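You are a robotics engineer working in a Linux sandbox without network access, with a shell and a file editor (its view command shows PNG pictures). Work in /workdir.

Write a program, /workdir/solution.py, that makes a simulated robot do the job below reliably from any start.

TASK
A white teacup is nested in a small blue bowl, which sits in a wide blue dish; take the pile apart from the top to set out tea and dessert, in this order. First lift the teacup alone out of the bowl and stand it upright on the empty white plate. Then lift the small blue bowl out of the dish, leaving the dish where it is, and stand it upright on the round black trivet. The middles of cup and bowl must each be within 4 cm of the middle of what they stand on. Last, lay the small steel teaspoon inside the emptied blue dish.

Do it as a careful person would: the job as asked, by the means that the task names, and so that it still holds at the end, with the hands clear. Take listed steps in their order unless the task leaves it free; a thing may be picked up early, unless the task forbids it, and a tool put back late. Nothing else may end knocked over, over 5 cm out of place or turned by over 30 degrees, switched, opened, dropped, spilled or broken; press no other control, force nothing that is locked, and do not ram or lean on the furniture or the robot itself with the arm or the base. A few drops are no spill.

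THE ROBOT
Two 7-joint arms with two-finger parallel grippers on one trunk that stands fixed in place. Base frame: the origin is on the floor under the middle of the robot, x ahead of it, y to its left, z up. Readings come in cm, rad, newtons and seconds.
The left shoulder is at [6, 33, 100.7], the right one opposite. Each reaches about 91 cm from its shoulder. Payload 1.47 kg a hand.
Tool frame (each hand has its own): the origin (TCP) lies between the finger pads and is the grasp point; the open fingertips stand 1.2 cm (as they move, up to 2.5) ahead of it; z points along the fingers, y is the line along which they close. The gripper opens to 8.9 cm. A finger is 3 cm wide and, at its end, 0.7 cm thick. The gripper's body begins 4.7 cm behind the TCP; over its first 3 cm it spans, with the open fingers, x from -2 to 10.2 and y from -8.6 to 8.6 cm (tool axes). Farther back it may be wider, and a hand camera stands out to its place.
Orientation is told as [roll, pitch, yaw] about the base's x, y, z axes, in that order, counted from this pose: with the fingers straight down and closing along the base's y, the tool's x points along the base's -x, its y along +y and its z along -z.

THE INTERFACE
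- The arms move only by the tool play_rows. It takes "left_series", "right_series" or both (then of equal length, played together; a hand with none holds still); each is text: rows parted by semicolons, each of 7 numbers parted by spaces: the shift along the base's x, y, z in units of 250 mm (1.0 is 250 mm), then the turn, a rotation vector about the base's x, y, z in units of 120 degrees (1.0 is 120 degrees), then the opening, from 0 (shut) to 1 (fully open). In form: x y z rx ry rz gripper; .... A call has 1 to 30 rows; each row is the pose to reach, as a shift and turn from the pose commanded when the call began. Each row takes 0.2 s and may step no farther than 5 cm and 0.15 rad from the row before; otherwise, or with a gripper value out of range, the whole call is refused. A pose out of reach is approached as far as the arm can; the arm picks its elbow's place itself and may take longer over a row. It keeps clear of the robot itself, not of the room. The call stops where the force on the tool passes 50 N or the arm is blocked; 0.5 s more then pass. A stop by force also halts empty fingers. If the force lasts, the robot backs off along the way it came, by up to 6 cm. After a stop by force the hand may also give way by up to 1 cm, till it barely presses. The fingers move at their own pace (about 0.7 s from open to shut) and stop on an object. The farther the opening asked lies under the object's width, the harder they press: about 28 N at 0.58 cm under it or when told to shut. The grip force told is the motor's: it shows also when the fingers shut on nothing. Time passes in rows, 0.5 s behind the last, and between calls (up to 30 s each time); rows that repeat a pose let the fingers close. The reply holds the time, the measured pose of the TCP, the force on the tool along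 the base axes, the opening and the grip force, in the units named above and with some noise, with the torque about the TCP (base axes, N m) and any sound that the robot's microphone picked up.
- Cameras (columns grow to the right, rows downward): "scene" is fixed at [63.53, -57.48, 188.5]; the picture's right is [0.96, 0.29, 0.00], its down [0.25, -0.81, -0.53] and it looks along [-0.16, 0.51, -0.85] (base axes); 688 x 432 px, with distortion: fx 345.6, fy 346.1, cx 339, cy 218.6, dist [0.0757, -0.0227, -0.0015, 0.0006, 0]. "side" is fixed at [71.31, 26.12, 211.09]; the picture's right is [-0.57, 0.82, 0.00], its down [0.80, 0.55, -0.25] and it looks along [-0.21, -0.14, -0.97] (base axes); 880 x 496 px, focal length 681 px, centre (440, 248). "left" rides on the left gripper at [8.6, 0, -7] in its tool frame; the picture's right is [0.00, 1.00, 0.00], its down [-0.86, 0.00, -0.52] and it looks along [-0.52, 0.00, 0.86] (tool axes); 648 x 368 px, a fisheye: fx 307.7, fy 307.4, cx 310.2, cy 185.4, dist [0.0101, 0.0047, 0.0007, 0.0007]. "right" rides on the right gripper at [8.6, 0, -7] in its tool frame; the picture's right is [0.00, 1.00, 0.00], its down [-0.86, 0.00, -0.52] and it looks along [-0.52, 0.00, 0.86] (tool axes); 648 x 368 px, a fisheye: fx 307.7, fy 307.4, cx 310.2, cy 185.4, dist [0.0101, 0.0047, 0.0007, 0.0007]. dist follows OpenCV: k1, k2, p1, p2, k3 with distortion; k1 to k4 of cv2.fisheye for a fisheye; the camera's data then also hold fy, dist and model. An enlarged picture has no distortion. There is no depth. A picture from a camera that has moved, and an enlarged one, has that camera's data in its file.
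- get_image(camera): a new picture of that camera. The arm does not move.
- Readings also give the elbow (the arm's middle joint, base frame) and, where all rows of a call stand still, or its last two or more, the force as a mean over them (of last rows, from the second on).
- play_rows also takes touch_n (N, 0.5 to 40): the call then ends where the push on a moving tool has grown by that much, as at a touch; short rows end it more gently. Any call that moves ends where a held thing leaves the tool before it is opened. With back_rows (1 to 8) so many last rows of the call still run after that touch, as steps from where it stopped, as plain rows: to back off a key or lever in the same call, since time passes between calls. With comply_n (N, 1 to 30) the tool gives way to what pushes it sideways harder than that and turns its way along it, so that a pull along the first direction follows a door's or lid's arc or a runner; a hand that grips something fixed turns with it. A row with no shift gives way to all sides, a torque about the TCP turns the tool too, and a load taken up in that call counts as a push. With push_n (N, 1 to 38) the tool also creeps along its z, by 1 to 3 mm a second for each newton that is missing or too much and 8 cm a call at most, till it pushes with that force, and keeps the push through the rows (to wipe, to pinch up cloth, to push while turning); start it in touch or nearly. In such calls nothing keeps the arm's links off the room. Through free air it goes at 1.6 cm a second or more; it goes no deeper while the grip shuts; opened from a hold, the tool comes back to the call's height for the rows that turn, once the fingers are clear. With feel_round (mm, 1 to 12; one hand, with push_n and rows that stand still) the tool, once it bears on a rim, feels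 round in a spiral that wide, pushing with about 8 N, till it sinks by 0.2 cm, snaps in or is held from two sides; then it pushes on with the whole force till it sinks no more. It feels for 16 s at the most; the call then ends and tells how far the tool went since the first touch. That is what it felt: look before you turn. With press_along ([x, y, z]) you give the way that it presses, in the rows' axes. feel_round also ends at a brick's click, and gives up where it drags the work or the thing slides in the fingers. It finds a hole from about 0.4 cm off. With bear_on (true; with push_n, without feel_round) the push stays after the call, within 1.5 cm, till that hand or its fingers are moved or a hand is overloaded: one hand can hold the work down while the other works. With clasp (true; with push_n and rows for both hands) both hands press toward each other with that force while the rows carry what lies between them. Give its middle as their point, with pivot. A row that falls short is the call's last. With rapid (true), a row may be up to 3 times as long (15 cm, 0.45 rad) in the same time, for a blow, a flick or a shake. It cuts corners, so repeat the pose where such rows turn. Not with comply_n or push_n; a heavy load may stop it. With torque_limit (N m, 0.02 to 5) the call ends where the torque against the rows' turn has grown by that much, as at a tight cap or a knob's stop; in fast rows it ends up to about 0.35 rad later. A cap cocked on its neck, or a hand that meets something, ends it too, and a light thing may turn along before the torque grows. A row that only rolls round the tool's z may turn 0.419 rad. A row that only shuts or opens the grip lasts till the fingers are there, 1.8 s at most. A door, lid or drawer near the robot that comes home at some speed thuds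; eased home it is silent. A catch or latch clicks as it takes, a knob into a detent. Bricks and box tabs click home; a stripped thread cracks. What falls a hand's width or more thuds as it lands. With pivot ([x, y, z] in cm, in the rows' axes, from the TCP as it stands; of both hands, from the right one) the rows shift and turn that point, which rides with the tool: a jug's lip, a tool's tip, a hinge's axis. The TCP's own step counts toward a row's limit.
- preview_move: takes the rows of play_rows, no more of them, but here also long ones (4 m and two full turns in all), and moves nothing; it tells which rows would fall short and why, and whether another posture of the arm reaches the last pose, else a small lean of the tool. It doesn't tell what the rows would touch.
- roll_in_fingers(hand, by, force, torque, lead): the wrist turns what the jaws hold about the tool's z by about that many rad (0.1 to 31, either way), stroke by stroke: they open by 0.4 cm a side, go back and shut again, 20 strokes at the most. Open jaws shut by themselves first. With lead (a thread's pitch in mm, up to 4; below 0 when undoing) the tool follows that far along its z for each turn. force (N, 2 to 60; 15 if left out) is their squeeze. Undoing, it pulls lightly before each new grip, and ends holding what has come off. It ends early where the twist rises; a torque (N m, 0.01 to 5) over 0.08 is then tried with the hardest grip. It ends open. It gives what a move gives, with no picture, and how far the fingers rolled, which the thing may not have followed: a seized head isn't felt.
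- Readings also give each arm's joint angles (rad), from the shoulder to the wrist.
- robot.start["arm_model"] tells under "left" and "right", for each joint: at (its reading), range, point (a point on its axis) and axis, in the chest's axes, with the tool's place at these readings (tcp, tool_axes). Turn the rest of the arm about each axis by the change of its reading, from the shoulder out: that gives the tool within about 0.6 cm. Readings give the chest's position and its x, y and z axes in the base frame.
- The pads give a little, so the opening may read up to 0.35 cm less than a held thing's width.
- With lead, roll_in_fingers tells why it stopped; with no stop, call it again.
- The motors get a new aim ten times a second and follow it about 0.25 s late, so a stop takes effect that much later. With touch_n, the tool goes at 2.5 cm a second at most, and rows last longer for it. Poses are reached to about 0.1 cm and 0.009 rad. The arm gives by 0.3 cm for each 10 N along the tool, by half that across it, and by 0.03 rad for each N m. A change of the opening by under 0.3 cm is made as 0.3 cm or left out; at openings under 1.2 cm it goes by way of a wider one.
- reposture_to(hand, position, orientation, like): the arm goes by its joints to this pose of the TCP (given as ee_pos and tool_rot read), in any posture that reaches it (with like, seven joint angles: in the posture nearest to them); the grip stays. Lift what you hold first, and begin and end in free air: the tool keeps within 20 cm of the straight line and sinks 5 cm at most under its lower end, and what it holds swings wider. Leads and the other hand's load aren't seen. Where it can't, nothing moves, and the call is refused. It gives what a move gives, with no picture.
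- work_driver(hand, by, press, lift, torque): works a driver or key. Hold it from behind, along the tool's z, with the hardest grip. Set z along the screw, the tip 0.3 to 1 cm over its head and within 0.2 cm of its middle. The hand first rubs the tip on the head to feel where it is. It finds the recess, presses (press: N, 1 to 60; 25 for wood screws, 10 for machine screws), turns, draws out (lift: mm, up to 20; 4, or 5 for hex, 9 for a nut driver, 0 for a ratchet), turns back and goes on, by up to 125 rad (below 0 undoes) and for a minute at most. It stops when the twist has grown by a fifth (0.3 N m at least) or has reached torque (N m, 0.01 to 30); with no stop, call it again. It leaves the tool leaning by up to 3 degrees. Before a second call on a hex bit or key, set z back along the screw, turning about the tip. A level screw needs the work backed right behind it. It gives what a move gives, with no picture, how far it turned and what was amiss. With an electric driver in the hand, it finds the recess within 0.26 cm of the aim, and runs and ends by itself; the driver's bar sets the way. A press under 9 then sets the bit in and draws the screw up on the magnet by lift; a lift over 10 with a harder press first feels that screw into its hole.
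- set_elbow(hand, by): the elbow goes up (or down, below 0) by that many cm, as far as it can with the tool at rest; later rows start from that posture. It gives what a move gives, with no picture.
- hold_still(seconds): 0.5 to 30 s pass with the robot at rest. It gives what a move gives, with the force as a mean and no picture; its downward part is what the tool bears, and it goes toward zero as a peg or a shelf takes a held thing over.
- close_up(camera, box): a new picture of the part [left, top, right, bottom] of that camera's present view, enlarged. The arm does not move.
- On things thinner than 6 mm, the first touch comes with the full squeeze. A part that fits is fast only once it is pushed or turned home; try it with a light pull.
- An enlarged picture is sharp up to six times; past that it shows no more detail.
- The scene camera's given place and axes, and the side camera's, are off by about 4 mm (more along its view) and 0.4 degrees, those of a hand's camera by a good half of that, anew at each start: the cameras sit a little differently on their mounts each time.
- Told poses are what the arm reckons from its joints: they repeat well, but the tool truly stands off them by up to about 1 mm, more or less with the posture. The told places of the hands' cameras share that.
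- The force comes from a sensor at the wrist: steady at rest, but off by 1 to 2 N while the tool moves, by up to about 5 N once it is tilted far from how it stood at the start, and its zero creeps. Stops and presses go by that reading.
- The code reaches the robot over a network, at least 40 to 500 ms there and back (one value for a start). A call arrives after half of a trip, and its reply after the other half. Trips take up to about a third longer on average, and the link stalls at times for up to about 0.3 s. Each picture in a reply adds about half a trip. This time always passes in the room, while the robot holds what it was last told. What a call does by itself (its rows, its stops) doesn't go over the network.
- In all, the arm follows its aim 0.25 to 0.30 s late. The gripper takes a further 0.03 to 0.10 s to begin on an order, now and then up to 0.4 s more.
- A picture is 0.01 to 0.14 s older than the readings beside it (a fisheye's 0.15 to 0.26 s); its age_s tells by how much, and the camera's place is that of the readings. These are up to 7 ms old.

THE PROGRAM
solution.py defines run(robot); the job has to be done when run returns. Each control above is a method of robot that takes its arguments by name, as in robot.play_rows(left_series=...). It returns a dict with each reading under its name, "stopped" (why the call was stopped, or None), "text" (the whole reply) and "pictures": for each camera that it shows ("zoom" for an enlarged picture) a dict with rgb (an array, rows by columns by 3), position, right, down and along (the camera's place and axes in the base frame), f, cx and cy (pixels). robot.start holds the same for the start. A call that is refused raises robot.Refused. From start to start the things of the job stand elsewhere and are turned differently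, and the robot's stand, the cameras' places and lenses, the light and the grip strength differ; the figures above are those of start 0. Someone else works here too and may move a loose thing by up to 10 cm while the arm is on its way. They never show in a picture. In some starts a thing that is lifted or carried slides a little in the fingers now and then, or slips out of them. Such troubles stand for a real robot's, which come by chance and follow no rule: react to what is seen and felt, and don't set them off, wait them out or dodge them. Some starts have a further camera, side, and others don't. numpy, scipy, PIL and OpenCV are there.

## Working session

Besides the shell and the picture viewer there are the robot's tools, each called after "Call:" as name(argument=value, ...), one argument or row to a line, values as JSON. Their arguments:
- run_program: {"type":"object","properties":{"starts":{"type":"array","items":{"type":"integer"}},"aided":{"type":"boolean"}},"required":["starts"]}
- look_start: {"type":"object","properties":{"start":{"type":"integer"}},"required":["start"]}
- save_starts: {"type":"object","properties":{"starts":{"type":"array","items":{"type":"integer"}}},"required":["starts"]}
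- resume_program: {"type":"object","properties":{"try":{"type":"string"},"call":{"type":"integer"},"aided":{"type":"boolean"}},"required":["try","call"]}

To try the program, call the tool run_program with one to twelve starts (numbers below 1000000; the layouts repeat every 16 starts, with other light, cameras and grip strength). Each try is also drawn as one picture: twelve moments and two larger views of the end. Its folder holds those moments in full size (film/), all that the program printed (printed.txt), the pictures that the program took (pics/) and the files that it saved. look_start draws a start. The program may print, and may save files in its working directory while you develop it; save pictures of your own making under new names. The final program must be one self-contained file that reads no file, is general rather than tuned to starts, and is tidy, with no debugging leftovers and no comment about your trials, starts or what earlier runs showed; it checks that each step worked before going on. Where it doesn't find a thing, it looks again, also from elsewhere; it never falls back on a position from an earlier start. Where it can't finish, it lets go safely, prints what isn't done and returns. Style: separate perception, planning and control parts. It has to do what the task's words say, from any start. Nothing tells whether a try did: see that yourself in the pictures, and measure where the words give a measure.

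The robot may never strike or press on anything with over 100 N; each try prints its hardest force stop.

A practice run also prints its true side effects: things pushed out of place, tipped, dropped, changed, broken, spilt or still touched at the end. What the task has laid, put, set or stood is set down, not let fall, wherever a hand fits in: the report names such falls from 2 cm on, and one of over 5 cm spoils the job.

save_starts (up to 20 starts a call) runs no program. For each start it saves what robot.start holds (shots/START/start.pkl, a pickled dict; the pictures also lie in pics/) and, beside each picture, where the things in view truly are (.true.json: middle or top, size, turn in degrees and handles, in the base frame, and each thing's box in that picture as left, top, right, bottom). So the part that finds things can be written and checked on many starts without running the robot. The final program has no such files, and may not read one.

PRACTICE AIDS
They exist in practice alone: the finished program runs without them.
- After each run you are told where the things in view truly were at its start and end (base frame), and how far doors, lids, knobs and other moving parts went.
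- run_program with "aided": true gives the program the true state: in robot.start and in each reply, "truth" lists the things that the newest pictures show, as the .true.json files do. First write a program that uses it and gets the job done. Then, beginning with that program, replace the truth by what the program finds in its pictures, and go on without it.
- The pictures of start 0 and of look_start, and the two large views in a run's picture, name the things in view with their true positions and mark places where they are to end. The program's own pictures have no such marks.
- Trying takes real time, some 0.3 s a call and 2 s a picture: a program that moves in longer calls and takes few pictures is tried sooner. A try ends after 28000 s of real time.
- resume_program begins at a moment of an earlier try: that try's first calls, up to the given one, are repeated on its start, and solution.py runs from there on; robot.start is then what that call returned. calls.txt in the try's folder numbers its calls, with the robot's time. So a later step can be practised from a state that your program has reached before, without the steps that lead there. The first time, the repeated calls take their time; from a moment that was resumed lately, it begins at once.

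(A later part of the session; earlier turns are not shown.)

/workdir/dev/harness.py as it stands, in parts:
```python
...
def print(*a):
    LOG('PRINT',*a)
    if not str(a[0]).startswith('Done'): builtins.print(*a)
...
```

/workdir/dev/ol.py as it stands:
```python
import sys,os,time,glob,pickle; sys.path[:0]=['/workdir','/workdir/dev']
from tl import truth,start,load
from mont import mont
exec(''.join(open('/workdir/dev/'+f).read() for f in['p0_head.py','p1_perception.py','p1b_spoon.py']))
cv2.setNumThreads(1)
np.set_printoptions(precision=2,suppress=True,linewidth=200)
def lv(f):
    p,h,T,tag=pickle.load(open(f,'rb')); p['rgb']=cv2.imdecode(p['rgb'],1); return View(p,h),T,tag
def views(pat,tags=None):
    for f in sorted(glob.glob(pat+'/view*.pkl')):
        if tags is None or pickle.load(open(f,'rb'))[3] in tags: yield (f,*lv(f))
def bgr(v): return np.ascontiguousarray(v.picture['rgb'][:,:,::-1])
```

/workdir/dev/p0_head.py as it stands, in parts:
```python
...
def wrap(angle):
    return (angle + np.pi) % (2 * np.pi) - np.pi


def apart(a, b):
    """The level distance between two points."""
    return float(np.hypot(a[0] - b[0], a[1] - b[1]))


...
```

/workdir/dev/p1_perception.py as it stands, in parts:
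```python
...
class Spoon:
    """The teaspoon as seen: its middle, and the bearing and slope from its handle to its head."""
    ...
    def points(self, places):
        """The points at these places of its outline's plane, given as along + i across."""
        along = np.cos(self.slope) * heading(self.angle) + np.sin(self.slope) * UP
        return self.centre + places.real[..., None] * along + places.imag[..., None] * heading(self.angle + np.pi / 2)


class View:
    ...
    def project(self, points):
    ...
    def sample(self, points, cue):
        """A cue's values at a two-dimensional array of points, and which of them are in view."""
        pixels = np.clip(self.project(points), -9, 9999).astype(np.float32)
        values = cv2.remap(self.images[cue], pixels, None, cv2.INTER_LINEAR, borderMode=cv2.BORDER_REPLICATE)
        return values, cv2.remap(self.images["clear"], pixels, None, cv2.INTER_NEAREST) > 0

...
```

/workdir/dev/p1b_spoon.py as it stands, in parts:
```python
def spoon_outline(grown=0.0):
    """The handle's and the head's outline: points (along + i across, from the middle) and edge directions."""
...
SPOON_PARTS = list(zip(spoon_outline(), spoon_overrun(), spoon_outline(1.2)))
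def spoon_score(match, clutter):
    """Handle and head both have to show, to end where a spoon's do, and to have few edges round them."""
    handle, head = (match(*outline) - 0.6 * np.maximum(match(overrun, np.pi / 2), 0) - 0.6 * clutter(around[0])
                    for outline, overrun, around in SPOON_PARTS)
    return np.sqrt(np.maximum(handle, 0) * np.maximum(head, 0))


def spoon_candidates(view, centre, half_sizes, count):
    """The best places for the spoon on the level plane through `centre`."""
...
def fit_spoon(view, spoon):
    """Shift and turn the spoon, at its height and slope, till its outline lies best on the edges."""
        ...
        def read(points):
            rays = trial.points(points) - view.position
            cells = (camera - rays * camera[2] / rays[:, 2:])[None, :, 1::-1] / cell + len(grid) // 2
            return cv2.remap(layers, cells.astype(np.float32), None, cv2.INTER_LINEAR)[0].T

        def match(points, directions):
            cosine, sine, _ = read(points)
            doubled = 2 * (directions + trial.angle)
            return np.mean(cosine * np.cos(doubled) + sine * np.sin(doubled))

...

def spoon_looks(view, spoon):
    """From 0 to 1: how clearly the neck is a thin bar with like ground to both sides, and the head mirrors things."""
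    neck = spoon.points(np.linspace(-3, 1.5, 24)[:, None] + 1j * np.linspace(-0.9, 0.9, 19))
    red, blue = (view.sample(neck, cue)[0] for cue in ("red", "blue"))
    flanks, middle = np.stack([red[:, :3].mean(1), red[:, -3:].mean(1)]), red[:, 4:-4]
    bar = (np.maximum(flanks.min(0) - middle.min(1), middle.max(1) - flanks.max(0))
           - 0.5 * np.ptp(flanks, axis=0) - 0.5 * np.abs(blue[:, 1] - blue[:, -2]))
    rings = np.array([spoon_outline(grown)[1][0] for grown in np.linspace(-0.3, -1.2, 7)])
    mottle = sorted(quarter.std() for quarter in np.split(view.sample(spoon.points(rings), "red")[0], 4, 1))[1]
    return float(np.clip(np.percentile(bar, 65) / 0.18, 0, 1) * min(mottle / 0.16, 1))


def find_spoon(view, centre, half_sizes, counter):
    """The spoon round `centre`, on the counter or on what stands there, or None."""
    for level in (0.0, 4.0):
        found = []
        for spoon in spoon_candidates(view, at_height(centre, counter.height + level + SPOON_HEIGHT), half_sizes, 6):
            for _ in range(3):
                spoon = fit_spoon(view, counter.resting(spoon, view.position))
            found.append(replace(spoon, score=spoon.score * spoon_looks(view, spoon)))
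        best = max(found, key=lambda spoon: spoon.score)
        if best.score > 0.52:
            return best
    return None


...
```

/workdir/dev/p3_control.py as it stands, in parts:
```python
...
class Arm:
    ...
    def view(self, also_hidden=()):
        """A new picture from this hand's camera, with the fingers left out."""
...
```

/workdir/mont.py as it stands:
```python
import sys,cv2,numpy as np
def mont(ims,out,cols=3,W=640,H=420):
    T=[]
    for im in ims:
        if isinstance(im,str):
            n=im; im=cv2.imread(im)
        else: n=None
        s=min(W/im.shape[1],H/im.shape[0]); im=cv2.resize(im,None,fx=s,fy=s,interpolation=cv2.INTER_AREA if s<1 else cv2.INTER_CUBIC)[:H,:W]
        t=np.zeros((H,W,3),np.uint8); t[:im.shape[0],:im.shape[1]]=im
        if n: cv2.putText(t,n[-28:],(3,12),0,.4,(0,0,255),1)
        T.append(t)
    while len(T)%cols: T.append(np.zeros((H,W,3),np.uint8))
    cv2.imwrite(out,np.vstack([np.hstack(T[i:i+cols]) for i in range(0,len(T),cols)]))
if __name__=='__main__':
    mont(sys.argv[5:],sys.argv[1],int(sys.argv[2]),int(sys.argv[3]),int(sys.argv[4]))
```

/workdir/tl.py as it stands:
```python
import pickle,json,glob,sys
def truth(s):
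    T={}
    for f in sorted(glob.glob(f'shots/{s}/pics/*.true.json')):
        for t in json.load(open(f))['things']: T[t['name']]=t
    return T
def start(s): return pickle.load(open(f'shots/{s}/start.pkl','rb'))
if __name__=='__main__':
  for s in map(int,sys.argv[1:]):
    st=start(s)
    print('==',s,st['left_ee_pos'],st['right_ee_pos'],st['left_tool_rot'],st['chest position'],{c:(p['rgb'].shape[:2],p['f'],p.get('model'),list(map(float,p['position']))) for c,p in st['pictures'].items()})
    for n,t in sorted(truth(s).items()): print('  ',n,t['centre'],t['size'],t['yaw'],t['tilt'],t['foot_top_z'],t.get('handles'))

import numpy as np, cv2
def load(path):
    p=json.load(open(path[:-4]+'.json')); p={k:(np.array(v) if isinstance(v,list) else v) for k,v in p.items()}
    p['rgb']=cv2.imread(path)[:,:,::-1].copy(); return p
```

```bash
cd /workdir && for s in 30 37; do echo == $s; sed -n '/Done: stand the small/,$p' runs/012_start$s/log.txt | grep -v get_image | sed 's/elb.*j7 [-0-9.]*//' | cut -c1-130; done; python3 - <<'E'
import sys; sys.path.insert(0,'dev')
from ol import *
ims=[]
for f in ['35/view018','35/view019','32/view018','34/view019','38/view019','37/view018']:
    v,T,_=lv('runs/012_start%s.pkl'%f); ims.append(bgr(v))
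mont(ims,'/tmp/a.png',3,648,368)
E
grep -B1 "spoon NONE" runs/012_start3[248]/log.txt | grep VIEW
```

```text
== 30
PRINT Done: stand the small bowl on the trivet
51 r t 69.7 [56.8, -52.0, 117.9] [4.0, 11.0, 179.0] F [-0.2, -0.1, 0.2] w 8.87  
   VIEW 18 
   SEE spoon [58.0, -30.5, 90.6] ang -74 slope 0 score 0.85 err [-0.25, 0.27, -0.13, 0.25] cpu 2.5
   PLAN right at [0.0, -0.1, 3.0] lean 18 yaw -74 turn -60 cost 0.92 cpu 0.1
54 r t 77.8 [58.1, -30.6, 96.8] [-0.0, 18.0, -74.0] F [0.0, -0.1, -0.2] w 2.55  
       TRUE teaspoon [59.9, -36.8, 90.7] yaw -74.0 tilt 0 [90.0, 91.4]
       TRUE teaspoon [60.5, -38.5, 90.7] yaw -74.0 tilt 0 [90.0, 91.4]
   VIEW 19 
   SEE spoon [59.1, -35.1, 90.6] ang -74 slope 0 score 0.58 err [-3.66, -0.42, -0.13, -0.32] cpu 0.9
PRINT lay the teaspoon in the dish: it is no longer under the hand
       TRUE teaspoon [60.8, -39.5, 90.7] yaw -74.0 tilt 0 [90.0, 91.4]
57 r t 80.7 [58.0, -30.6, 109.5] [0.0, -0.0, -77.0] F [-0.1, -0.3, -0.1] w 8.84  
   VIEW 20 
   SEE spoon [60.5, -39.5, 90.6] ang -75 slope 0 score 0.80 err [-0.08, -0.28, -0.13, -0.53] cpu 1.7
   PLAN right at [0.0, -0.1, 3.0] lean 18 yaw -75 turn -60 cost 0.92 cpu 0.1
60 r t 85.1 [60.6, -39.6, 96.9] [-0.0, 18.0, -74.0] F [-0.3, -0.2, -0.1] w 2.55  
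   VIEW 21 
   SEE spoon [60.6, -39.6, 90.6] ang -75 slope 0 score 0.68 err [0.06, -0.18, -0.13, -0.55] cpu 0.9
62 r t 87.5 [60.7, -39.7, 94.7] [0.0, 18.0, -74.0] F [-0.1, -0.4, -0.2] w 2.55  
63 r t 89.6 [60.6, -39.7, 92.8] [0.0, 18.0, -75.0] F [0.0, -0.3, 0.5] w 2.55  TOUCH
64 r t 90.8 [60.6, -39.7, 92.8] [0.0, 18.0, -75.0] F [-0.1, -0.6, 0.4] w 2.55  TOUCH
65 r t 92.0 [60.7, -39.7, 93.0] [0.0, 18.0, -75.0] F [0.1, -0.4, -0.1] w 2.55  
66 r t 93.6 [60.7, -39.7, 93.0] [0.0, 18.0, -75.0] F [-0.1, -0.3, 0.2] w 0.64  
       TRUE teaspoon [60.7, -39.5, 90.8] yaw -72.0 tilt 13 [89.7, 91.8]
67 r t 99.6 [59.1, 14.9, 98.4] [0.0, 18.0, -134.0] F [-0.1, -0.4, -0.5] w 0.64  
       TRUE teaspoon [59.2, 15.0, 96.2] yaw -132.0 tilt 13 [95.2, 97.2]
   VIEW 22 
   SEE hand dish dof 2 [58.9, 15.2, 89.9] score 0.97 tilt 0 dist 15 err [-0.12, 0.18, -0.13] cpu 0.0
69 r t 102.3 [59.1, 14.9, 95.5] [0.0, 18.0, -134.0] F [-0.1, 1.0, 1.2] w 0.29  TOUCH
       TRUE teaspoon [59.3, 14.9, 93.2] yaw -126.0 tilt 93 [91.7, 94.7]
70 r t 103.4 [59.1, 14.9, 95.5] [0.0, 18.0, -134.0] F [-0.2, 0.5, 0.9] w 0.29  TOUCH
   VIEW 23 
   SEE hand dish dof 2 [58.9, 15.2, 89.9] score 0.83 tilt 0 dist 12 err [-0.13, 0.18, -0.13] cpu 0.0
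72 r t 104.9 [59.1, 14.9, 95.5] [0.0, 18.0, -134.0] F [0.0, -0.5, 0.1] w 2.61  
       TRUE teaspoon [59.7, 14.7, 93.1] yaw -127.0 tilt 5 [91.8, 94.4]
73 r t 106.5 [58.2, 14.0, 99.4] [0.0, 18.0, -134.0] F [0.0, -0.2, 0.0] w 2.61  
75 r t 108.4 [53.3, 10.2, 111.3] [-0.0, 24.0, -137.0] F [-0.3, -0.3, 0.0] w 8.84  
   VIEW 24 
   SEE hand dish dof 2 [59.0, 15.3, 89.9] score 1.00 tilt 0 dist 27 err [0.01, 0.3, -0.13] cpu 0.0
   INDISH [0.6, -0.4, 0.0]
PRINT Done: lay the teaspoon in the dish
77 r t 112.2 [34.0, -33.0, 117.9] [0.0, 0.0, -90.0] F [-0.1, -0.4, -0.3] w 8.84  
== 37
PRINT Done: stand the small bowl on the trivet
53 r t 74.9 [56.4, -53.0, 118.0] [0.0, 12.0, 158.0] F [-0.4, 0.3, -0.2] w 8.89  
   VIEW 19 
   SEE spoon [50.2, -41.8, 90.6] ang 158 slope 0 score 0.55 err [0.34, -0.44, -0.14, -0.88] cpu 2.4
   PLAN right at [-0.1, 0.0, 2.9] lean 10 yaw 158 turn 60 cost 0.66 cpu 0.0
56 r t 80.8 [50.2, -41.8, 96.7] [0.0, 10.0, 158.0] F [-0.4, 0.0, 0.0] w 2.59  
   VIEW 20 
   SEE spoon NONE
PRINT lay the teaspoon in the dish: it is no longer under the hand
59 r t 84.9 [50.1, -41.6, 109.5] [0.0, -0.0, 148.0] F [0.0, -0.1, -0.1] w 8.89  
   VIEW 21 
   SEE spoon [50.3, -41.9, 90.6] ang 159 slope 0 score 0.61 err [0.22, -0.34, -0.14, -0.26] cpu 1.7
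   PLAN right at [-0.1, 0.0, 2.9] lean 10 yaw 159 turn 60 cost 0.66 cpu 0.0
62 r t 89.1 [50.3, -41.9, 96.8] [0.0, 10.0, 159.0] F [-0.3, -0.1, 0.0] w 2.56  
   VIEW 22 
   SEE spoon [49.7, -41.7, 90.6] ang 160 slope 0 score 0.54 err [0.85, -0.29, -0.14, 0.82] cpu 0.9
64 r t 91.7 [49.6, -41.7, 94.5] [-0.0, 10.0, 160.0] F [-0.3, 0.0, -0.2] w 2.56  
65 r t 93.8 [49.7, -41.7, 92.7] [-0.0, 10.0, 160.0] F [-0.3, 0.0, 0.4] w 2.56  TOUCH
66 r t 95.0 [49.7, -41.7, 92.7] [-0.0, 10.0, 160.0] F [-0.4, -0.1, 0.2] w 2.56  TOUCH
67 r t 96.3 [49.7, -41.7, 93.0] [-0.0, 10.0, 160.0] F [-0.1, -0.1, -0.1] w 2.56  
68 r t 97.8 [49.7, -41.7, 93.0] [0.0, 10.0, 160.0] F [0.3, -0.1, 0.6] w 0.61  
       TRUE teaspoon [50.5, -42.1, 90.7] yaw 163.0 tilt 21 [89.5, 91.9]
69 r t 103.7 [58.8, 9.3, 98.2] [-0.0, 10.0, -141.0] F [-0.3, -0.3, -0.1] w 0.61  
       TRUE teaspoon [59.5, 9.8, 96.0] yaw -137.0 tilt 23 [94.8, 97.3]
   VIEW 23 
   SEE hand dish NONE
   VIEW 24 
   VIEW 25 
   SEE room dish dof 2 [58.5, 9.8, 89.9] score 0.85 tilt 0 dist 114 err [-0.52, -0.21, -0.14] cpu 0.0
73 r t 106.8 [58.9, 9.3, 96.0] [-0.0, 10.0, -141.0] F [-0.4, -0.4, -0.5] w 0.61  TOUCH
       TRUE teaspoon [59.6, 9.8, 93.7] yaw -137.0 tilt 25 [92.2, 95.3]
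74 r t 108.2 [59.0, 9.3, 95.7] [-0.0, 10.0, -141.0] F [-0.3, -0.4, -0.3] w 0.25  TOUCH
       TRUE teaspoon [59.8, 9.7, 93.4] yaw -133.0 tilt 96 [91.6, 95.1]
75 r t 109.5 [58.9, 9.3, 95.5] [-0.0, 10.0, -141.0] F [-0.3, 0.4, 0.2] w 0.25  TOUCH
       TRUE teaspoon [59.8, 9.7, 93.2] yaw -133.0 tilt 97 [91.3, 95.0]
   VIEW 26 
   SEE hand dish NONE
   VIEW 27 
   VIEW 28 
   SEE room dish dof 2 [58.5, 9.8, 89.9] score 0.84 tilt 0 dist 114 err [-0.52, -0.21, -0.14] cpu 0.0
79 r t 111.8 [59.0, 9.3, 95.5] [-0.0, 10.0, -141.0] F [-0.3, -0.5, 0.1] w 2.59  
       TRUE teaspoon [60.2, 9.6, 93.2] yaw -135.0 tilt 9 [91.4, 94.9]
80 r t 113.5 [58.4, 8.8, 99.5] [-0.0, 10.0, -141.0] F [-0.5, -0.4, 0.1] w 2.59  
       TRUE teaspoon [60.3, 9.9, 93.1] yaw -135.0 tilt 11 [91.0, 95.2]
82 r t 115.5 [52.7, 5.2, 111.2] [0.0, 24.0, -141.0] F [-1.0, -0.8, 0.2] w 8.89  
       TRUE teaspoon [60.3, 10.2, 93.0] yaw -134.0 tilt 13 [90.7, 95.3]
   VIEW 29 
   SEE hand dish dof 2 [58.6, 10.0, 89.9] score 0.98 tilt 0 dist 27 err [-0.37, 0.03, -0.14] cpu 0.0
   INDISH [1.3, 0.3, 0.0]
PRINT Done: lay the teaspoon in the dish
84 r t 119.1 [34.0, -33.1, 118.0] [0.0, 0.0, -90.0] F [0.3, 0.2, -0.1] w 8.89  
       TRUE teaspoon [60.3, 10.8, 92.8] yaw -134.0 tilt 18 [90.0, 95.6]
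runs/012_start32/log.txt-   VIEW 18 
runs/012_start32/log.txt-   VIEW 20 
runs/012_start34/log.txt-   VIEW 18 
runs/012_start38/log.txt-   VIEW 19 
```

View /tmp/a.png

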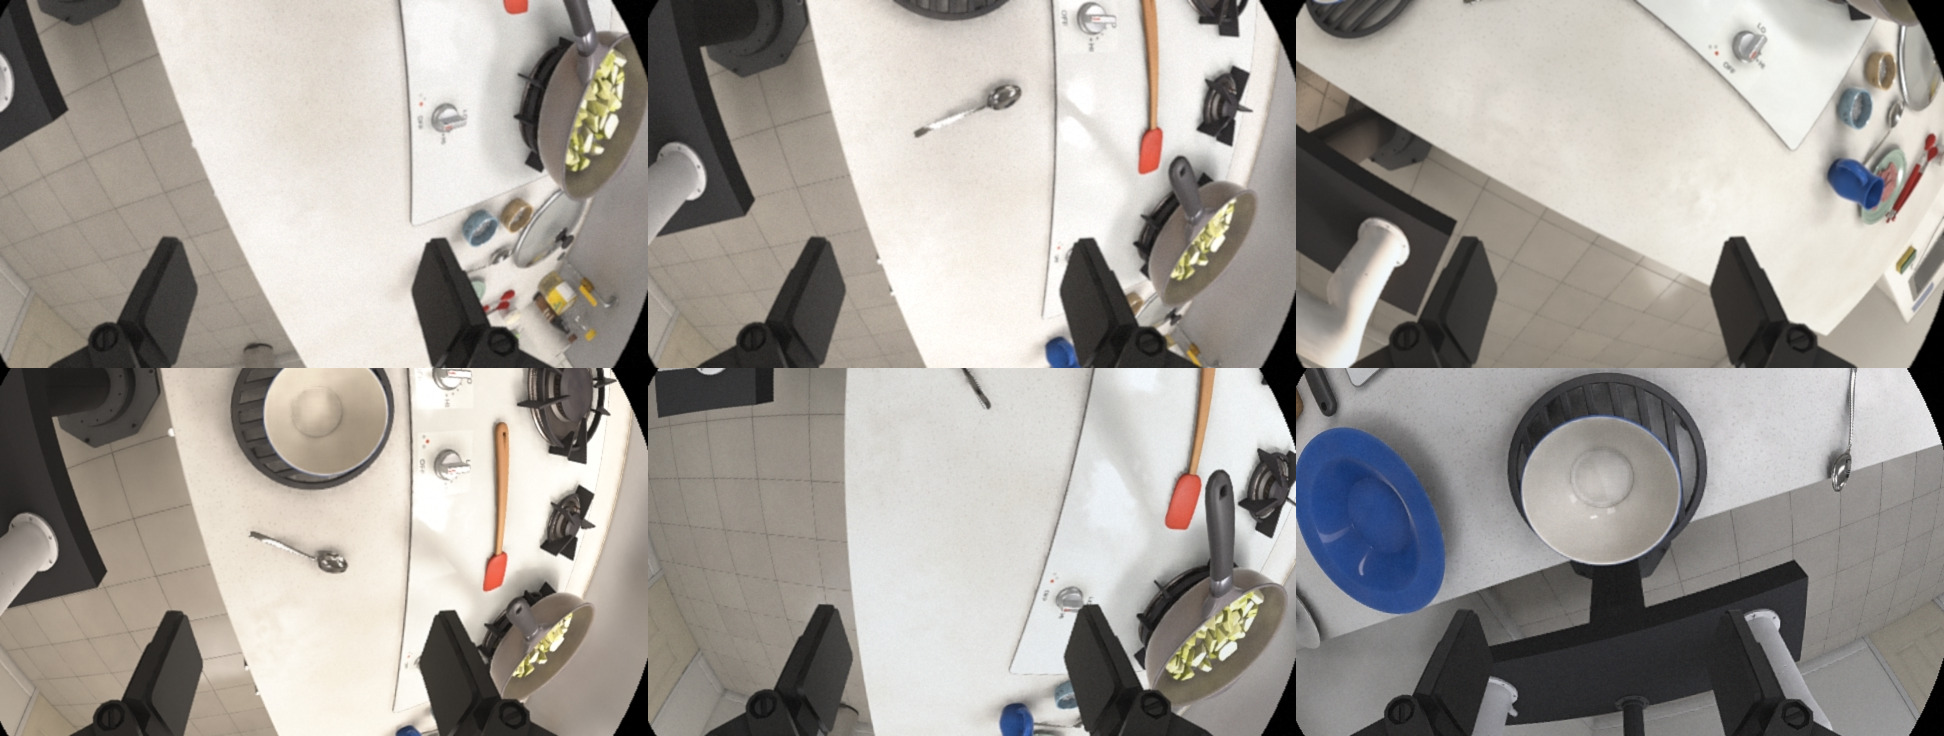

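```bash
cd /workdir && cat > dev/t11.py <<'E'
import ol,re
from ol import *
from multiprocessing import Pool
def one(f):
    v,T,tag=lv(f); t=T['teaspoon']; c=np.array(t['centre']); out=[]
    mid=v.position+v.axes[2]*(90.7-v.position[2])/v.axes[2][2]
    for k in spoon_candidates(v,mid,(24,24),8):
        s=fit_spoon(v,k); ok=apart(s.centre,c)<2 and abs(wrap(s.angle-np.radians(t['yaw'])))<.2
        out.append((f,'x',ok,*[(q.centre,q.angle,q.slope,q.score) for q in (k,s,s)],c,t['tilt']))
    return out
if __name__=='__main__':
    F=[]
    for d in sorted(glob.glob(sys.argv[1])):
        F+=[d+'/view%03d.pkl'%int(n) for n in re.findall(r'VIEW (\d+) \n   SEE spoon',open(d+'/log.txt').read())]
    with Pool(2) as p: R=sum(p.map(one,F),[])
    pickle.dump(R,open(sys.argv[2],'wb')); print(len(R))
E
export OMP_NUM_THREADS=1; python3 dev/t11.py 'runs/012*' /tmp/cand2.pkl
cat > dev/t12.py <<'E'
import ol
from ol import *
R=sum([pickle.load(open(f,'rb')) for f in sorted(glob.glob('/tmp/cand*.pkl'))],[])
LAST=[0]
def sc(match, clutter):
    r=[match(*outline) - 0.6 * np.maximum(match(overrun, np.pi / 2), 0) - 0.6 * clutter(around[0]) for outline, overrun, around in SPOON_PARTS]
    p,d=SPOON_PARTS[1][0]; LAST[0]=r+[np.mean([match(p[:12],d[:12]),match(p[-12:],d[-12:])])]
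    return np.sqrt(max(r[0],0)*max(r[1],0))
ol.spoon_score=sc
P=[];N=[];last=None
for f,tag,ok,k,s,s5,c,tilt in R:
    if c[2]>92: continue
    if ok or (s[3]>.3 and apart(s[0],c)>9):
        if f!=last: v,T,_=lv(f); last=f
        s=fit_spoon(v,Spoon(*s)); l=spoon_looks(v,s)
        rings=np.array([spoon_outline(g)[1][0] for g in np.linspace(-0.3,-1.2,7)]); H=v.sample(s.points(rings),'red')[0]
        q=sorted(x.std() for x in np.split(H,4,1))
        O,seen=v.sample(s.points(np.array([spoon_outline(g)[1][0] for g in (.6,.8,1.)])),'red')
        con=np.median(O,0)-H[:4].min(0); con=con[seen.all(0)] if seen.all(0).sum()>10 else con*0
        g=(4.7+np.linspace(-1.5,1.5,21))[:,None]+1j*np.linspace(-.9,.9,13); G=v.sample(s.points(g),'red')[0]
        hf=np.median(np.abs(G-cv2.GaussianBlur(G,(0,0),2.5)))
        (P if ok else N).append((np.array([s.score,l,*LAST[0],q[0],q[1],np.percentile(con,20),hf,*(s.centre-T['serving dish']['centre'])[:2].round()]),f[14:-4]))
pickle.dump((P,N),open('/tmp/pn.pkl','wb'))
print('score looks handle head shoulder q0 q1 con hf')
P.sort(key=lambda x:x[0][0]*x[0][1]); N.sort(key=lambda x:-x[0][0]*x[0][1])
for x in P[:14]+['']+N[:16]: print(*x)
print(np.percentile([p[0] for p in P],[0,5,50],axis=0))
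E
python3 dev/t12.py
```

```text
328
score looks handle head shoulder q0 q1 con hf
[  0.37   0.04   0.2    0.69   0.41   0.12   0.14   0.56   0.12   1.   -51.  ] 32/view020
[  0.67   0.09   0.55   0.83   0.75   0.14   0.19   0.52   0.1    1.   -45.  ] 35/view024
[  0.38   0.71   0.22   0.67   0.53   0.13   0.14   0.49   0.07   1.   -45.  ] 35/view020
[  0.48   1.     0.56   0.42   0.62   0.21   0.21   0.58   0.12  -3.   -50.  ] 22/view022
[  0.6    0.81   0.45   0.8    0.66   0.16   0.21   0.6    0.1    1.   -45.  ] 35/view019
[  0.51   1.     0.64   0.41   0.55   0.18   0.26  -0.26   0.15  -9.   -52.  ] 37/view020
[  0.54   1.     0.69   0.43   0.58   0.15   0.22   0.09   0.14  -9.   -52.  ] 37/view022
[  0.55   1.     0.7    0.43   0.66   0.16   0.21  -0.61   0.12  -9.   -52.  ] 37/view019
[  0.56   1.     0.56   0.56   0.42   0.14   0.21   0.59   0.15  -2.   -44.  ] 38/view021
[  0.58   1.     0.62   0.55   0.47   0.17   0.23   0.6    0.12   9.   -38.  ] 25/view029
[  0.6    1.     0.74   0.48   0.3    0.16   0.19   0.56   0.12  -3.   -50.  ] 22/view027
[  0.61   1.     0.44   0.84   0.84   0.25   0.29   0.54   0.18   3.   -57.  ] 39/view019
[  0.61   1.     0.76   0.5    0.76   0.18   0.21  -0.33   0.14  -9.   -52.  ] 37/view021
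[  0.62   1.     0.63   0.6    0.46   0.17   0.22   0.69   0.11  10.   -38.  ] 25/view033

[ 0.47  1.    0.51  0.43  0.36  0.18  0.19 -0.    0.11 20.   -0.  ] 26/view011
[ 0.47  0.99  0.48  0.46  0.4   0.09  0.16 -0.04  0.09 21.   -1.  ] 21/view016
[ 0.46  1.    0.46  0.45  0.38  0.05  0.17 -0.11  0.08 20.   -1.  ] 22/view011
[  0.45   1.     0.51   0.39   0.75   0.21   0.23  -0.25   0.14   3.   -33.  ] 21/view022
[  0.43   1.     0.51   0.36   0.33   0.01   0.18   0.01   0.01  13.   -12.  ] 23/view007
[  0.43   1.     0.51   0.36   0.31   0.01   0.2    0.01   0.01  14.   -12.  ] 20/view007
[ 0.5   0.86  0.52  0.47  0.41  0.08  0.14 -0.03  0.08 21.   -1.  ] 20/view011
[  0.42   1.     0.45   0.4    0.38   0.18   0.2    0.46   0.04   5.   -26.  ] 16/view015
[ 0.45  0.92  0.48  0.43  0.37  0.09  0.15 -0.08  0.08 20.   -1.  ] 16/view011
[  0.42   1.     0.49   0.36   0.41   0.09   0.31   0.41   0.1   -6.   -32.  ] 20/view011
[ 0.41  1.    0.79  0.22  0.19  0.15  0.18  0.48  0.13 18.   49.  ] 27/view009
[  0.47   0.87   0.54   0.41   0.3    0.01   0.14   0.03   0.02  13.   -12.  ] 22/view014
[  0.4    1.     0.5    0.32   0.35   0.09   0.2   -0.26   0.15  -5.   -29.  ] 25/view011
[ 0.41  0.99  0.42  0.39  0.41  0.09  0.16  0.59  0.06 21.   -1.  ] 19/view011
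[ 0.39  1.    0.7   0.21  0.31  0.16  0.22  0.29  0.12 19.   50.  ] 21/view013
[ 0.41  0.92  0.37  0.45  0.44  0.11  0.15 -0.1   0.07 21.   -1.  ] 19/view003
[[  0.37   0.04   0.2    0.41   0.18   0.08   0.13  -0.61   0.07  -9.   -59.  ]
 [  0.54   0.81   0.48   0.47   0.41   0.1    0.14   0.07   0.11  -9.   -59.  ]
 [  0.71   1.     0.71   0.77   0.69   0.18   0.22   0.56   0.14   1.   -52.  ]]
```

```bash
cd /workdir && python3 - <<'E'
s=open('dev/p1b_spoon.py').read()
i=s.index('def spoon_looks'); j=s.index('def find_spoon')
s=s[:i]+'''def spoon_looks(view, spoon):
    """From 0 to 1: how well the neck is a thin bar on even ground, and the head grey and mottled like steel."""
    def rings(low, high, cue):
        return view.sample(spoon.points(np.array([spoon_outline(grown)[1][0]
                                                  for grown in np.linspace(low, high, 7)])), cue)[0]

    neck = view.sample(spoon.points(np.linspace(-3, 1.5, 24)[:, None] + 1j * np.linspace(-0.9, 0.9, 19)), "red")[0]
    flanks, middle = np.stack([neck[:, :3].mean(1), neck[:, -3:].mean(1)]), neck[:, 4:-4]
    bar = np.maximum(flanks.min(0) - middle.min(1), middle.max(1) - flanks.max(0)) - 0.5 * np.ptp(flanks, axis=0)
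    head = rings(-1.2, -0.3, "red")
    mottle = np.sort([quarter.std() for quarter in np.split(head, 4, 1)])[:2].mean()
    shade = np.median(head) - np.percentile(rings(1.0, 3.0, "red"), 80)
    tint = np.median(rings(-1.2, -0.3, "blue")) - np.percentile(rings(1.0, 3.0, "blue"), 20).clip(max=0.0)
    return float(np.interp(np.percentile(bar, 65), (0.0, 0.18), (0.75, 1.0)) * np.interp(mottle, (0.04, 0.125), (0, 1))
                 * np.interp(shade, (-1.3, -0.85), (0, 1)) * np.interp(tint, (-0.3, -0.1), (0, 1)))


'''+s[j:]
s=s.replace('return np.sqrt(np.maximum(handle, 0) * np.maximum(head, 0))','return np.maximum(handle, 0) ** 0.4 * np.maximum(head, 0) ** 0.6')
open('dev/p1b_spoon.py','w').write(s)
E
cat > dev/t12.py <<'E'
from ol import *
R=sum([pickle.load(open(f,'rb')) for f in sorted(glob.glob('/tmp/cand*.pkl'))],[])
g=np.arange(-10,10,.05)[None]+1j*np.arange(-4,4,.05)[:,None]
P=[];N=[];last=None
for f,tag,ok,k,s,s5,c,tilt in R:
    if ok or (s[3]>.3 and apart(s[0],c)>9):
        if f!=last: v,T,_=lv(f); last=f
        s=fit_spoon(v,Spoon(*s)); l=spoon_looks(v,s)
        rg=lambda a,b,cue:v.sample(s.points(np.array([spoon_outline(x)[1][0] for x in np.linspace(a,b,7)])),cue)[0]
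        shade=np.median(rg(-1.2,-.3,'red'))-np.percentile(rg(1,3,'red'),80)
        im=cv2.remap(bgr(v),v.project(s.points(g)).astype(np.float32),None,1); cv2.putText(im,'%.2f %.2f'%(s.score,l),(2,14),0,.5,(0,0,255),1)
        (P if ok else N).append((np.array([s.score*l,s.score,l,shade,*(s.centre-T['serving dish']['centre'])[:2].round()]),f[14:-4],im))
P.sort(key=lambda x:x[0][0]); N.sort(key=lambda x:-x[0][0])
for x in P[:10]+['']+N[:10]: print(*x[:2])
print(np.percentile([p[0] for p in P],[0,5,50],axis=0))
mont([x[2] for x in P[:8]+N[:8]],'/tmp/a.png',4,400,160)
E
python3 dev/t12.py
```

```text
[ 0.27  0.56  0.49  0.54 -0.   -0.  ] 22/view032
[  0.33   0.42   0.78  -0.61   1.   -51.  ] 32/view020
[ 0.4   0.78  0.51  0.68  0.   -1.  ] 23/view027
[  0.41   0.42   0.97  -0.62   1.   -45.  ] 35/view020
[  0.47   0.47   1.    -0.64  -3.   -50.  ] 22/view022
[  0.49   0.49   1.    -0.21  -9.   -52.  ] 37/view020
[  0.52   0.52   1.    -0.22  -9.   -52.  ] 37/view022
[  0.52   0.52   1.    -0.63  -9.   -52.  ] 37/view019
[  0.55   0.7    0.78  -0.61   1.   -45.  ] 35/view024
[  0.56   0.56   1.    -0.55  -2.   -44.  ] 38/view021

[  0.41   0.41   1.    -0.55  -6.   -32.  ] 20/view011
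[ 0.4   0.41  0.96 -0.87 21.   -1.  ] 19/view003
[ 0.39  0.45  0.85 -0.86 21.   -1.  ] 23/view004
[  0.38   0.38   1.    -0.61  -5.   -29.  ] 25/view011
[ 0.38  0.42  0.89 -0.56 18.   49.  ] 16/view009
[ 0.36  0.36  1.   -0.52 18.   49.  ] 27/view009
[  0.36   0.44   0.82  -0.93   3.   -33.  ] 21/view022
[  0.35   0.35   1.    -0.61  12.   -56.  ] 16/view021
[  0.35   0.35   1.    -0.51  13.   -56.  ] 32/view019
[  0.35   0.42   0.83  -0.92   5.   -27.  ] 16/view015
[[  0.27   0.42   0.49  -0.77  -9.   -59.  ]
 [  0.48   0.52   0.8   -0.72  -9.   -59.  ]
 [  0.71   0.73   1.    -0.63   0.5  -50.  ]]
```

View /tmp/a.png

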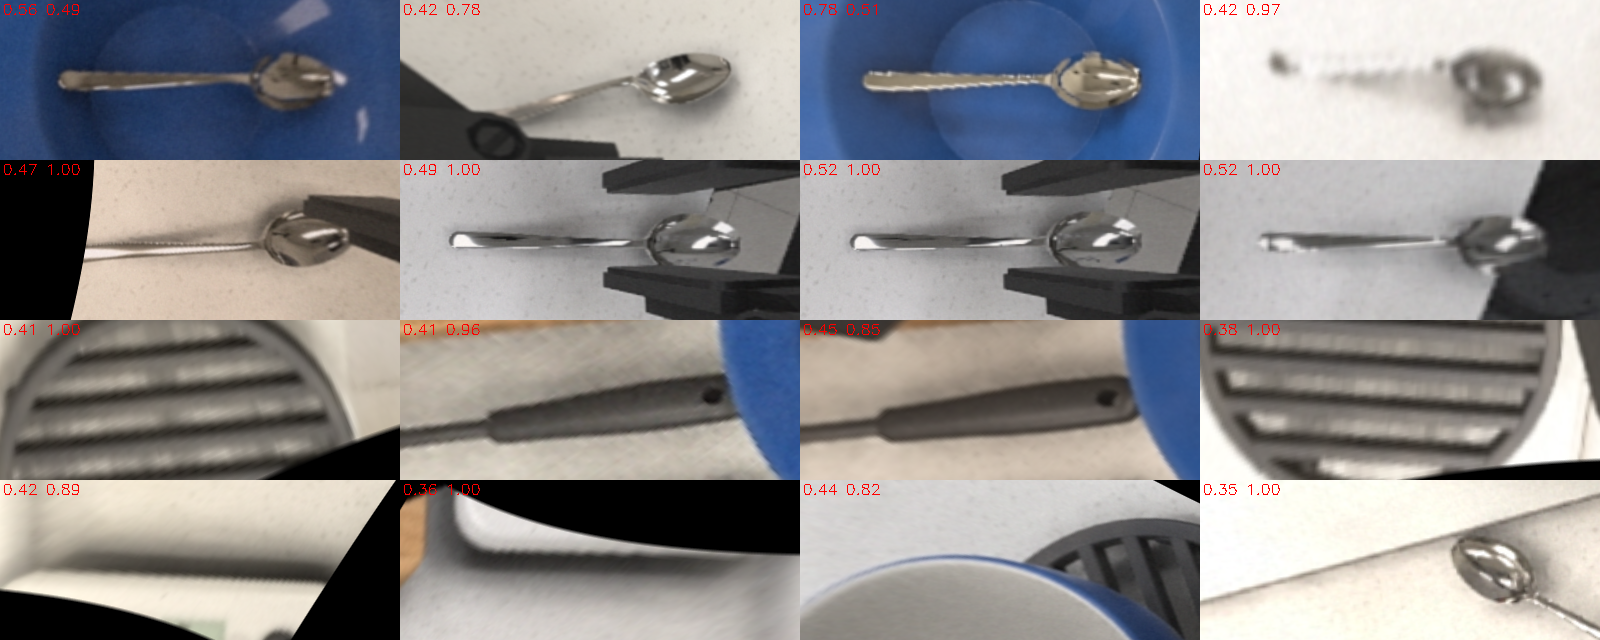

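```bash
cd /workdir && python3 - <<'E'
s=open('dev/p1b_spoon.py').read()
s=s.replace(''' - np.percentile(rings(1.0, 3.0, "blue"), 20).clip(max=0.0)''','').replace('np.interp(tint, (-0.3, -0.1), (0, 1))','np.interp(tint, (-0.6, -0.35), (0, 1))')
open('dev/p1b_spoon.py','w').write(s)
E
python3 dev/t12.py | sed -n '1,6p;11,15p'
cat > dev/slide.py <<'E'
import sys,glob,re,numpy as np
num=lambda s:np.array([float(x) for x in s.split(',')])
for d in sorted(sum([glob.glob(p) for p in sys.argv[1:]],[])):
    T={};seq=[]
    for l in open(d+'/log.txt'):
        m=re.match(r'\d+ [lr] t (\S+) \[(.*?)\].* w (\S+)',l)
        if m: seq.append([float(m[1]),num(m[2]),float(m[3]),dict(T)])
        m=re.match(r' +TRUE (.*?) \[(.*?)\] yaw \S+ tilt (\d+)',l)
        if m:
            T[m[1]]=(num(m[2]),int(m[3]))
            if seq: seq[-1][3]=dict(T)
    out=[];cur=[]
    for s in seq:
        if s[2]<1.5: cur.append(s)
        elif cur:
            n=min(('teacup','rice bowl','teaspoon'),key=lambda n:np.linalg.norm(cur[0][3][n][0]-cur[0][1])+np.linalg.norm(cur[-1][3][n][0]-cur[-1][1]))
            if n!='teaspoon':
                dz=[c[3][n][0][2]-c[1][2] for c in cur]; r=[np.hypot(*(c[3][n][0]-c[1])[:2]) for c in cur]
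                out.append('%s z%.1f dz %.1f dr %.1f tilt %d w %.2f-%.2f %.0fs'%(n[-4:],cur[0][1][2],min(dz)-dz[0],np.ptp(r),max(c[3][n][1] for c in cur),cur[0][2],min(c[2] for c in cur),cur[-1][0]-cur[0][0]))
            cur=[]
    print(d[5:],' | '.join(out))
E
python3 dev/slide.py 'runs/01[012]*'
```

```text
[  0.33   0.42   0.78  -0.61   1.   -51.  ] 32/view020
[  0.41   0.42   0.97  -0.62   1.   -45.  ] 35/view020
[  0.47   0.47   1.    -0.64  -3.   -50.  ] 22/view022
[  0.49   0.49   1.    -0.21  -9.   -52.  ] 37/view020
[  0.52   0.52   1.    -0.22  -9.   -52.  ] 37/view022
[  0.52   0.52   1.    -0.63  -9.   -52.  ] 37/view019

[  0.41   0.41   1.    -0.55  -6.   -32.  ] 20/view011
[ 0.4   0.41  0.96 -0.87 21.   -1.  ] 19/view003
[ 0.39  0.45  0.85 -0.86 21.   -1.  ] 23/view004
[  0.38   0.38   1.    -0.61  -5.   -29.  ] 25/view011
010_start1 acup z97.9 dz 0.0 dr 0.2 tilt 2 w 0.65-0.65 10s | bowl z96.8 dz 0.0 dr 0.0 tilt 2 w 0.51-0.51 7s
010_start11 acup z98.2 dz -0.1 dr 0.1 tilt 4 w 0.64-0.64 8s | bowl z96.3 dz -0.2 dr 0.1 tilt 7 w 1.04-0.52 8s
011_start16 acup z98.0 dz 0.0 dr 0.1 tilt 6 w 0.64-0.64 10s | bowl z96.0 dz -0.4 dr 0.1 tilt 2 w 1.03-0.99 8s
011_start17 acup z97.9 dz 0.0 dr 0.0 tilt 2 w 0.64-0.64 10s | bowl z96.2 dz 0.0 dr 0.1 tilt 2 w 1.03-1.03 8s
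011_start18 acup z97.8 dz -0.3 dr 0.2 tilt 2 w 0.64-0.60 9s | bowl z96.9 dz 0.0 dr 0.0 tilt 1 w 0.52-0.52 6s
011_start19 acup z98.0 dz -0.3 dr 0.1 tilt 5 w 0.59-0.59 8s | bowl z95.8 dz 0.0 dr 0.0 tilt 1 w 1.05-1.05 7s
011_start20 acup z98.2 dz -0.2 dr 0.1 tilt 3 w 0.63-0.63 9s | bowl z95.9 dz 0.0 dr 0.0 tilt 0 w 1.05-1.05 8s
011_start21 acup z98.2 dz 0.0 dr 0.1 tilt 6 w 0.64-0.64 9s | bowl z96.2 dz 0.0 dr 0.1 tilt 2 w 1.03-1.03 8s
011_start22 acup z97.9 dz 0.0 dr 0.1 tilt 2 w 0.64-0.64 8s | bowl z96.7 dz 0.0 dr 0.1 tilt 1 w 0.48-0.48 7s
011_start23 acup z98.4 dz 0.0 dr 0.0 tilt 2 w 0.65-0.65 10s | bowl z96.4 dz 0.0 dr 0.1 tilt 3 w 1.00-1.00 8s
011_start24 acup z97.8 dz 0.0 dr 0.1 tilt 1 w 0.63-0.63 8s | bowl z96.8 dz -0.1 dr 0.1 tilt 1 w 0.51-0.51 7s
011_start25 acup z98.5 dz 0.0 dr 0.0 tilt 4 w 0.65-0.65 9s | bowl z96.8 dz -0.1 dr 0.0 tilt 2 w 0.51-0.51 8s
011_start26 acup z97.9 dz 0.0 dr 0.0 tilt 5 w 0.64-0.64 10s | bowl z96.8 dz -0.1 dr 0.1 tilt 1 w 0.52-0.52 7s
011_start27 acup z97.7 dz 0.0 dr 0.1 tilt 2 w 0.63-0.63 9s | bowl z96.2 dz 0.0 dr 0.0 tilt 1 w 1.05-1.05 7s
012_start28 acup z98.0 dz -0.1 dr 0.1 tilt 2 w 0.64-0.64 9s | bowl z95.8 dz 0.0 dr 0.1 tilt 1 w 1.03-1.03 8s
012_start29 acup z97.9 dz -0.1 dr 0.1 tilt 2 w 0.65-0.65 9s | bowl z95.8 dz -0.5 dr 0.2 tilt 1 w 1.04-1.01 6s
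012_start30 acup z97.7 dz 0.0 dr 0.1 tilt 2 w 0.67-0.67 9s | bowl z95.4 dz 0.0 dr 0.1 tilt 0 w 1.04-1.04 7s
012_start31 acup z98.1 dz -0.5 dr 0.1 tilt 2 w 0.63-0.61 9s | bowl z95.8 dz -0.0 dr 0.1 tilt 1 w 1.01-1.01 8s
012_start32 acup z98.2 dz -0.1 dr 0.1 tilt 1 w 0.65-0.65 9s | bowl z95.8 dz 0.0 dr 0.0 tilt 0 w 0.99-0.99 8s
012_start33 acup z98.2 dz -1.2 dr 0.3 tilt 2 w 0.65-0.59 10s | bowl z95.7 dz 0.0 dr 0.0 tilt 2 w 1.04-1.04 8s
012_start34 acup z98.0 dz -0.2 dr 0.1 tilt 6 w 0.65-0.60 10s | bowl z95.8 dz -0.1 dr 0.1 tilt 1 w 1.04-1.04 8s
012_start35 acup z98.2 dz 0.0 dr 0.1 tilt 1 w 0.63-0.63 8s | bowl z96.0 dz 0.0 dr 0.0 tilt 1 w 1.04-1.04 7s
012_start36 acup z98.0 dz 0.0 dr 0.1 tilt 2 w 0.65-0.65 9s | bowl z95.9 dz 0.0 dr 0.1 tilt 2 w 1.03-1.03 8s
012_start37 acup z97.8 dz 0.0 dr 0.2 tilt 2 w 0.61-0.61 9s | bowl z96.0 dz 0.0 dr 0.1 tilt 0 w 1.04-1.04 7s
012_start38 acup z97.9 dz 0.0 dr 0.1 tilt 2 w 0.64-0.64 9s | bowl z95.8 dz 0.0 dr 0.1 tilt 1 w 1.04-1.04 10s
012_start39 acup z97.8 dz 0.0 dr 0.2 tilt 2 w 0.64-0.64 10s | bowl z95.9 dz 0.0 dr 0.1 tilt 0 w 1.02-1.02 8s
```

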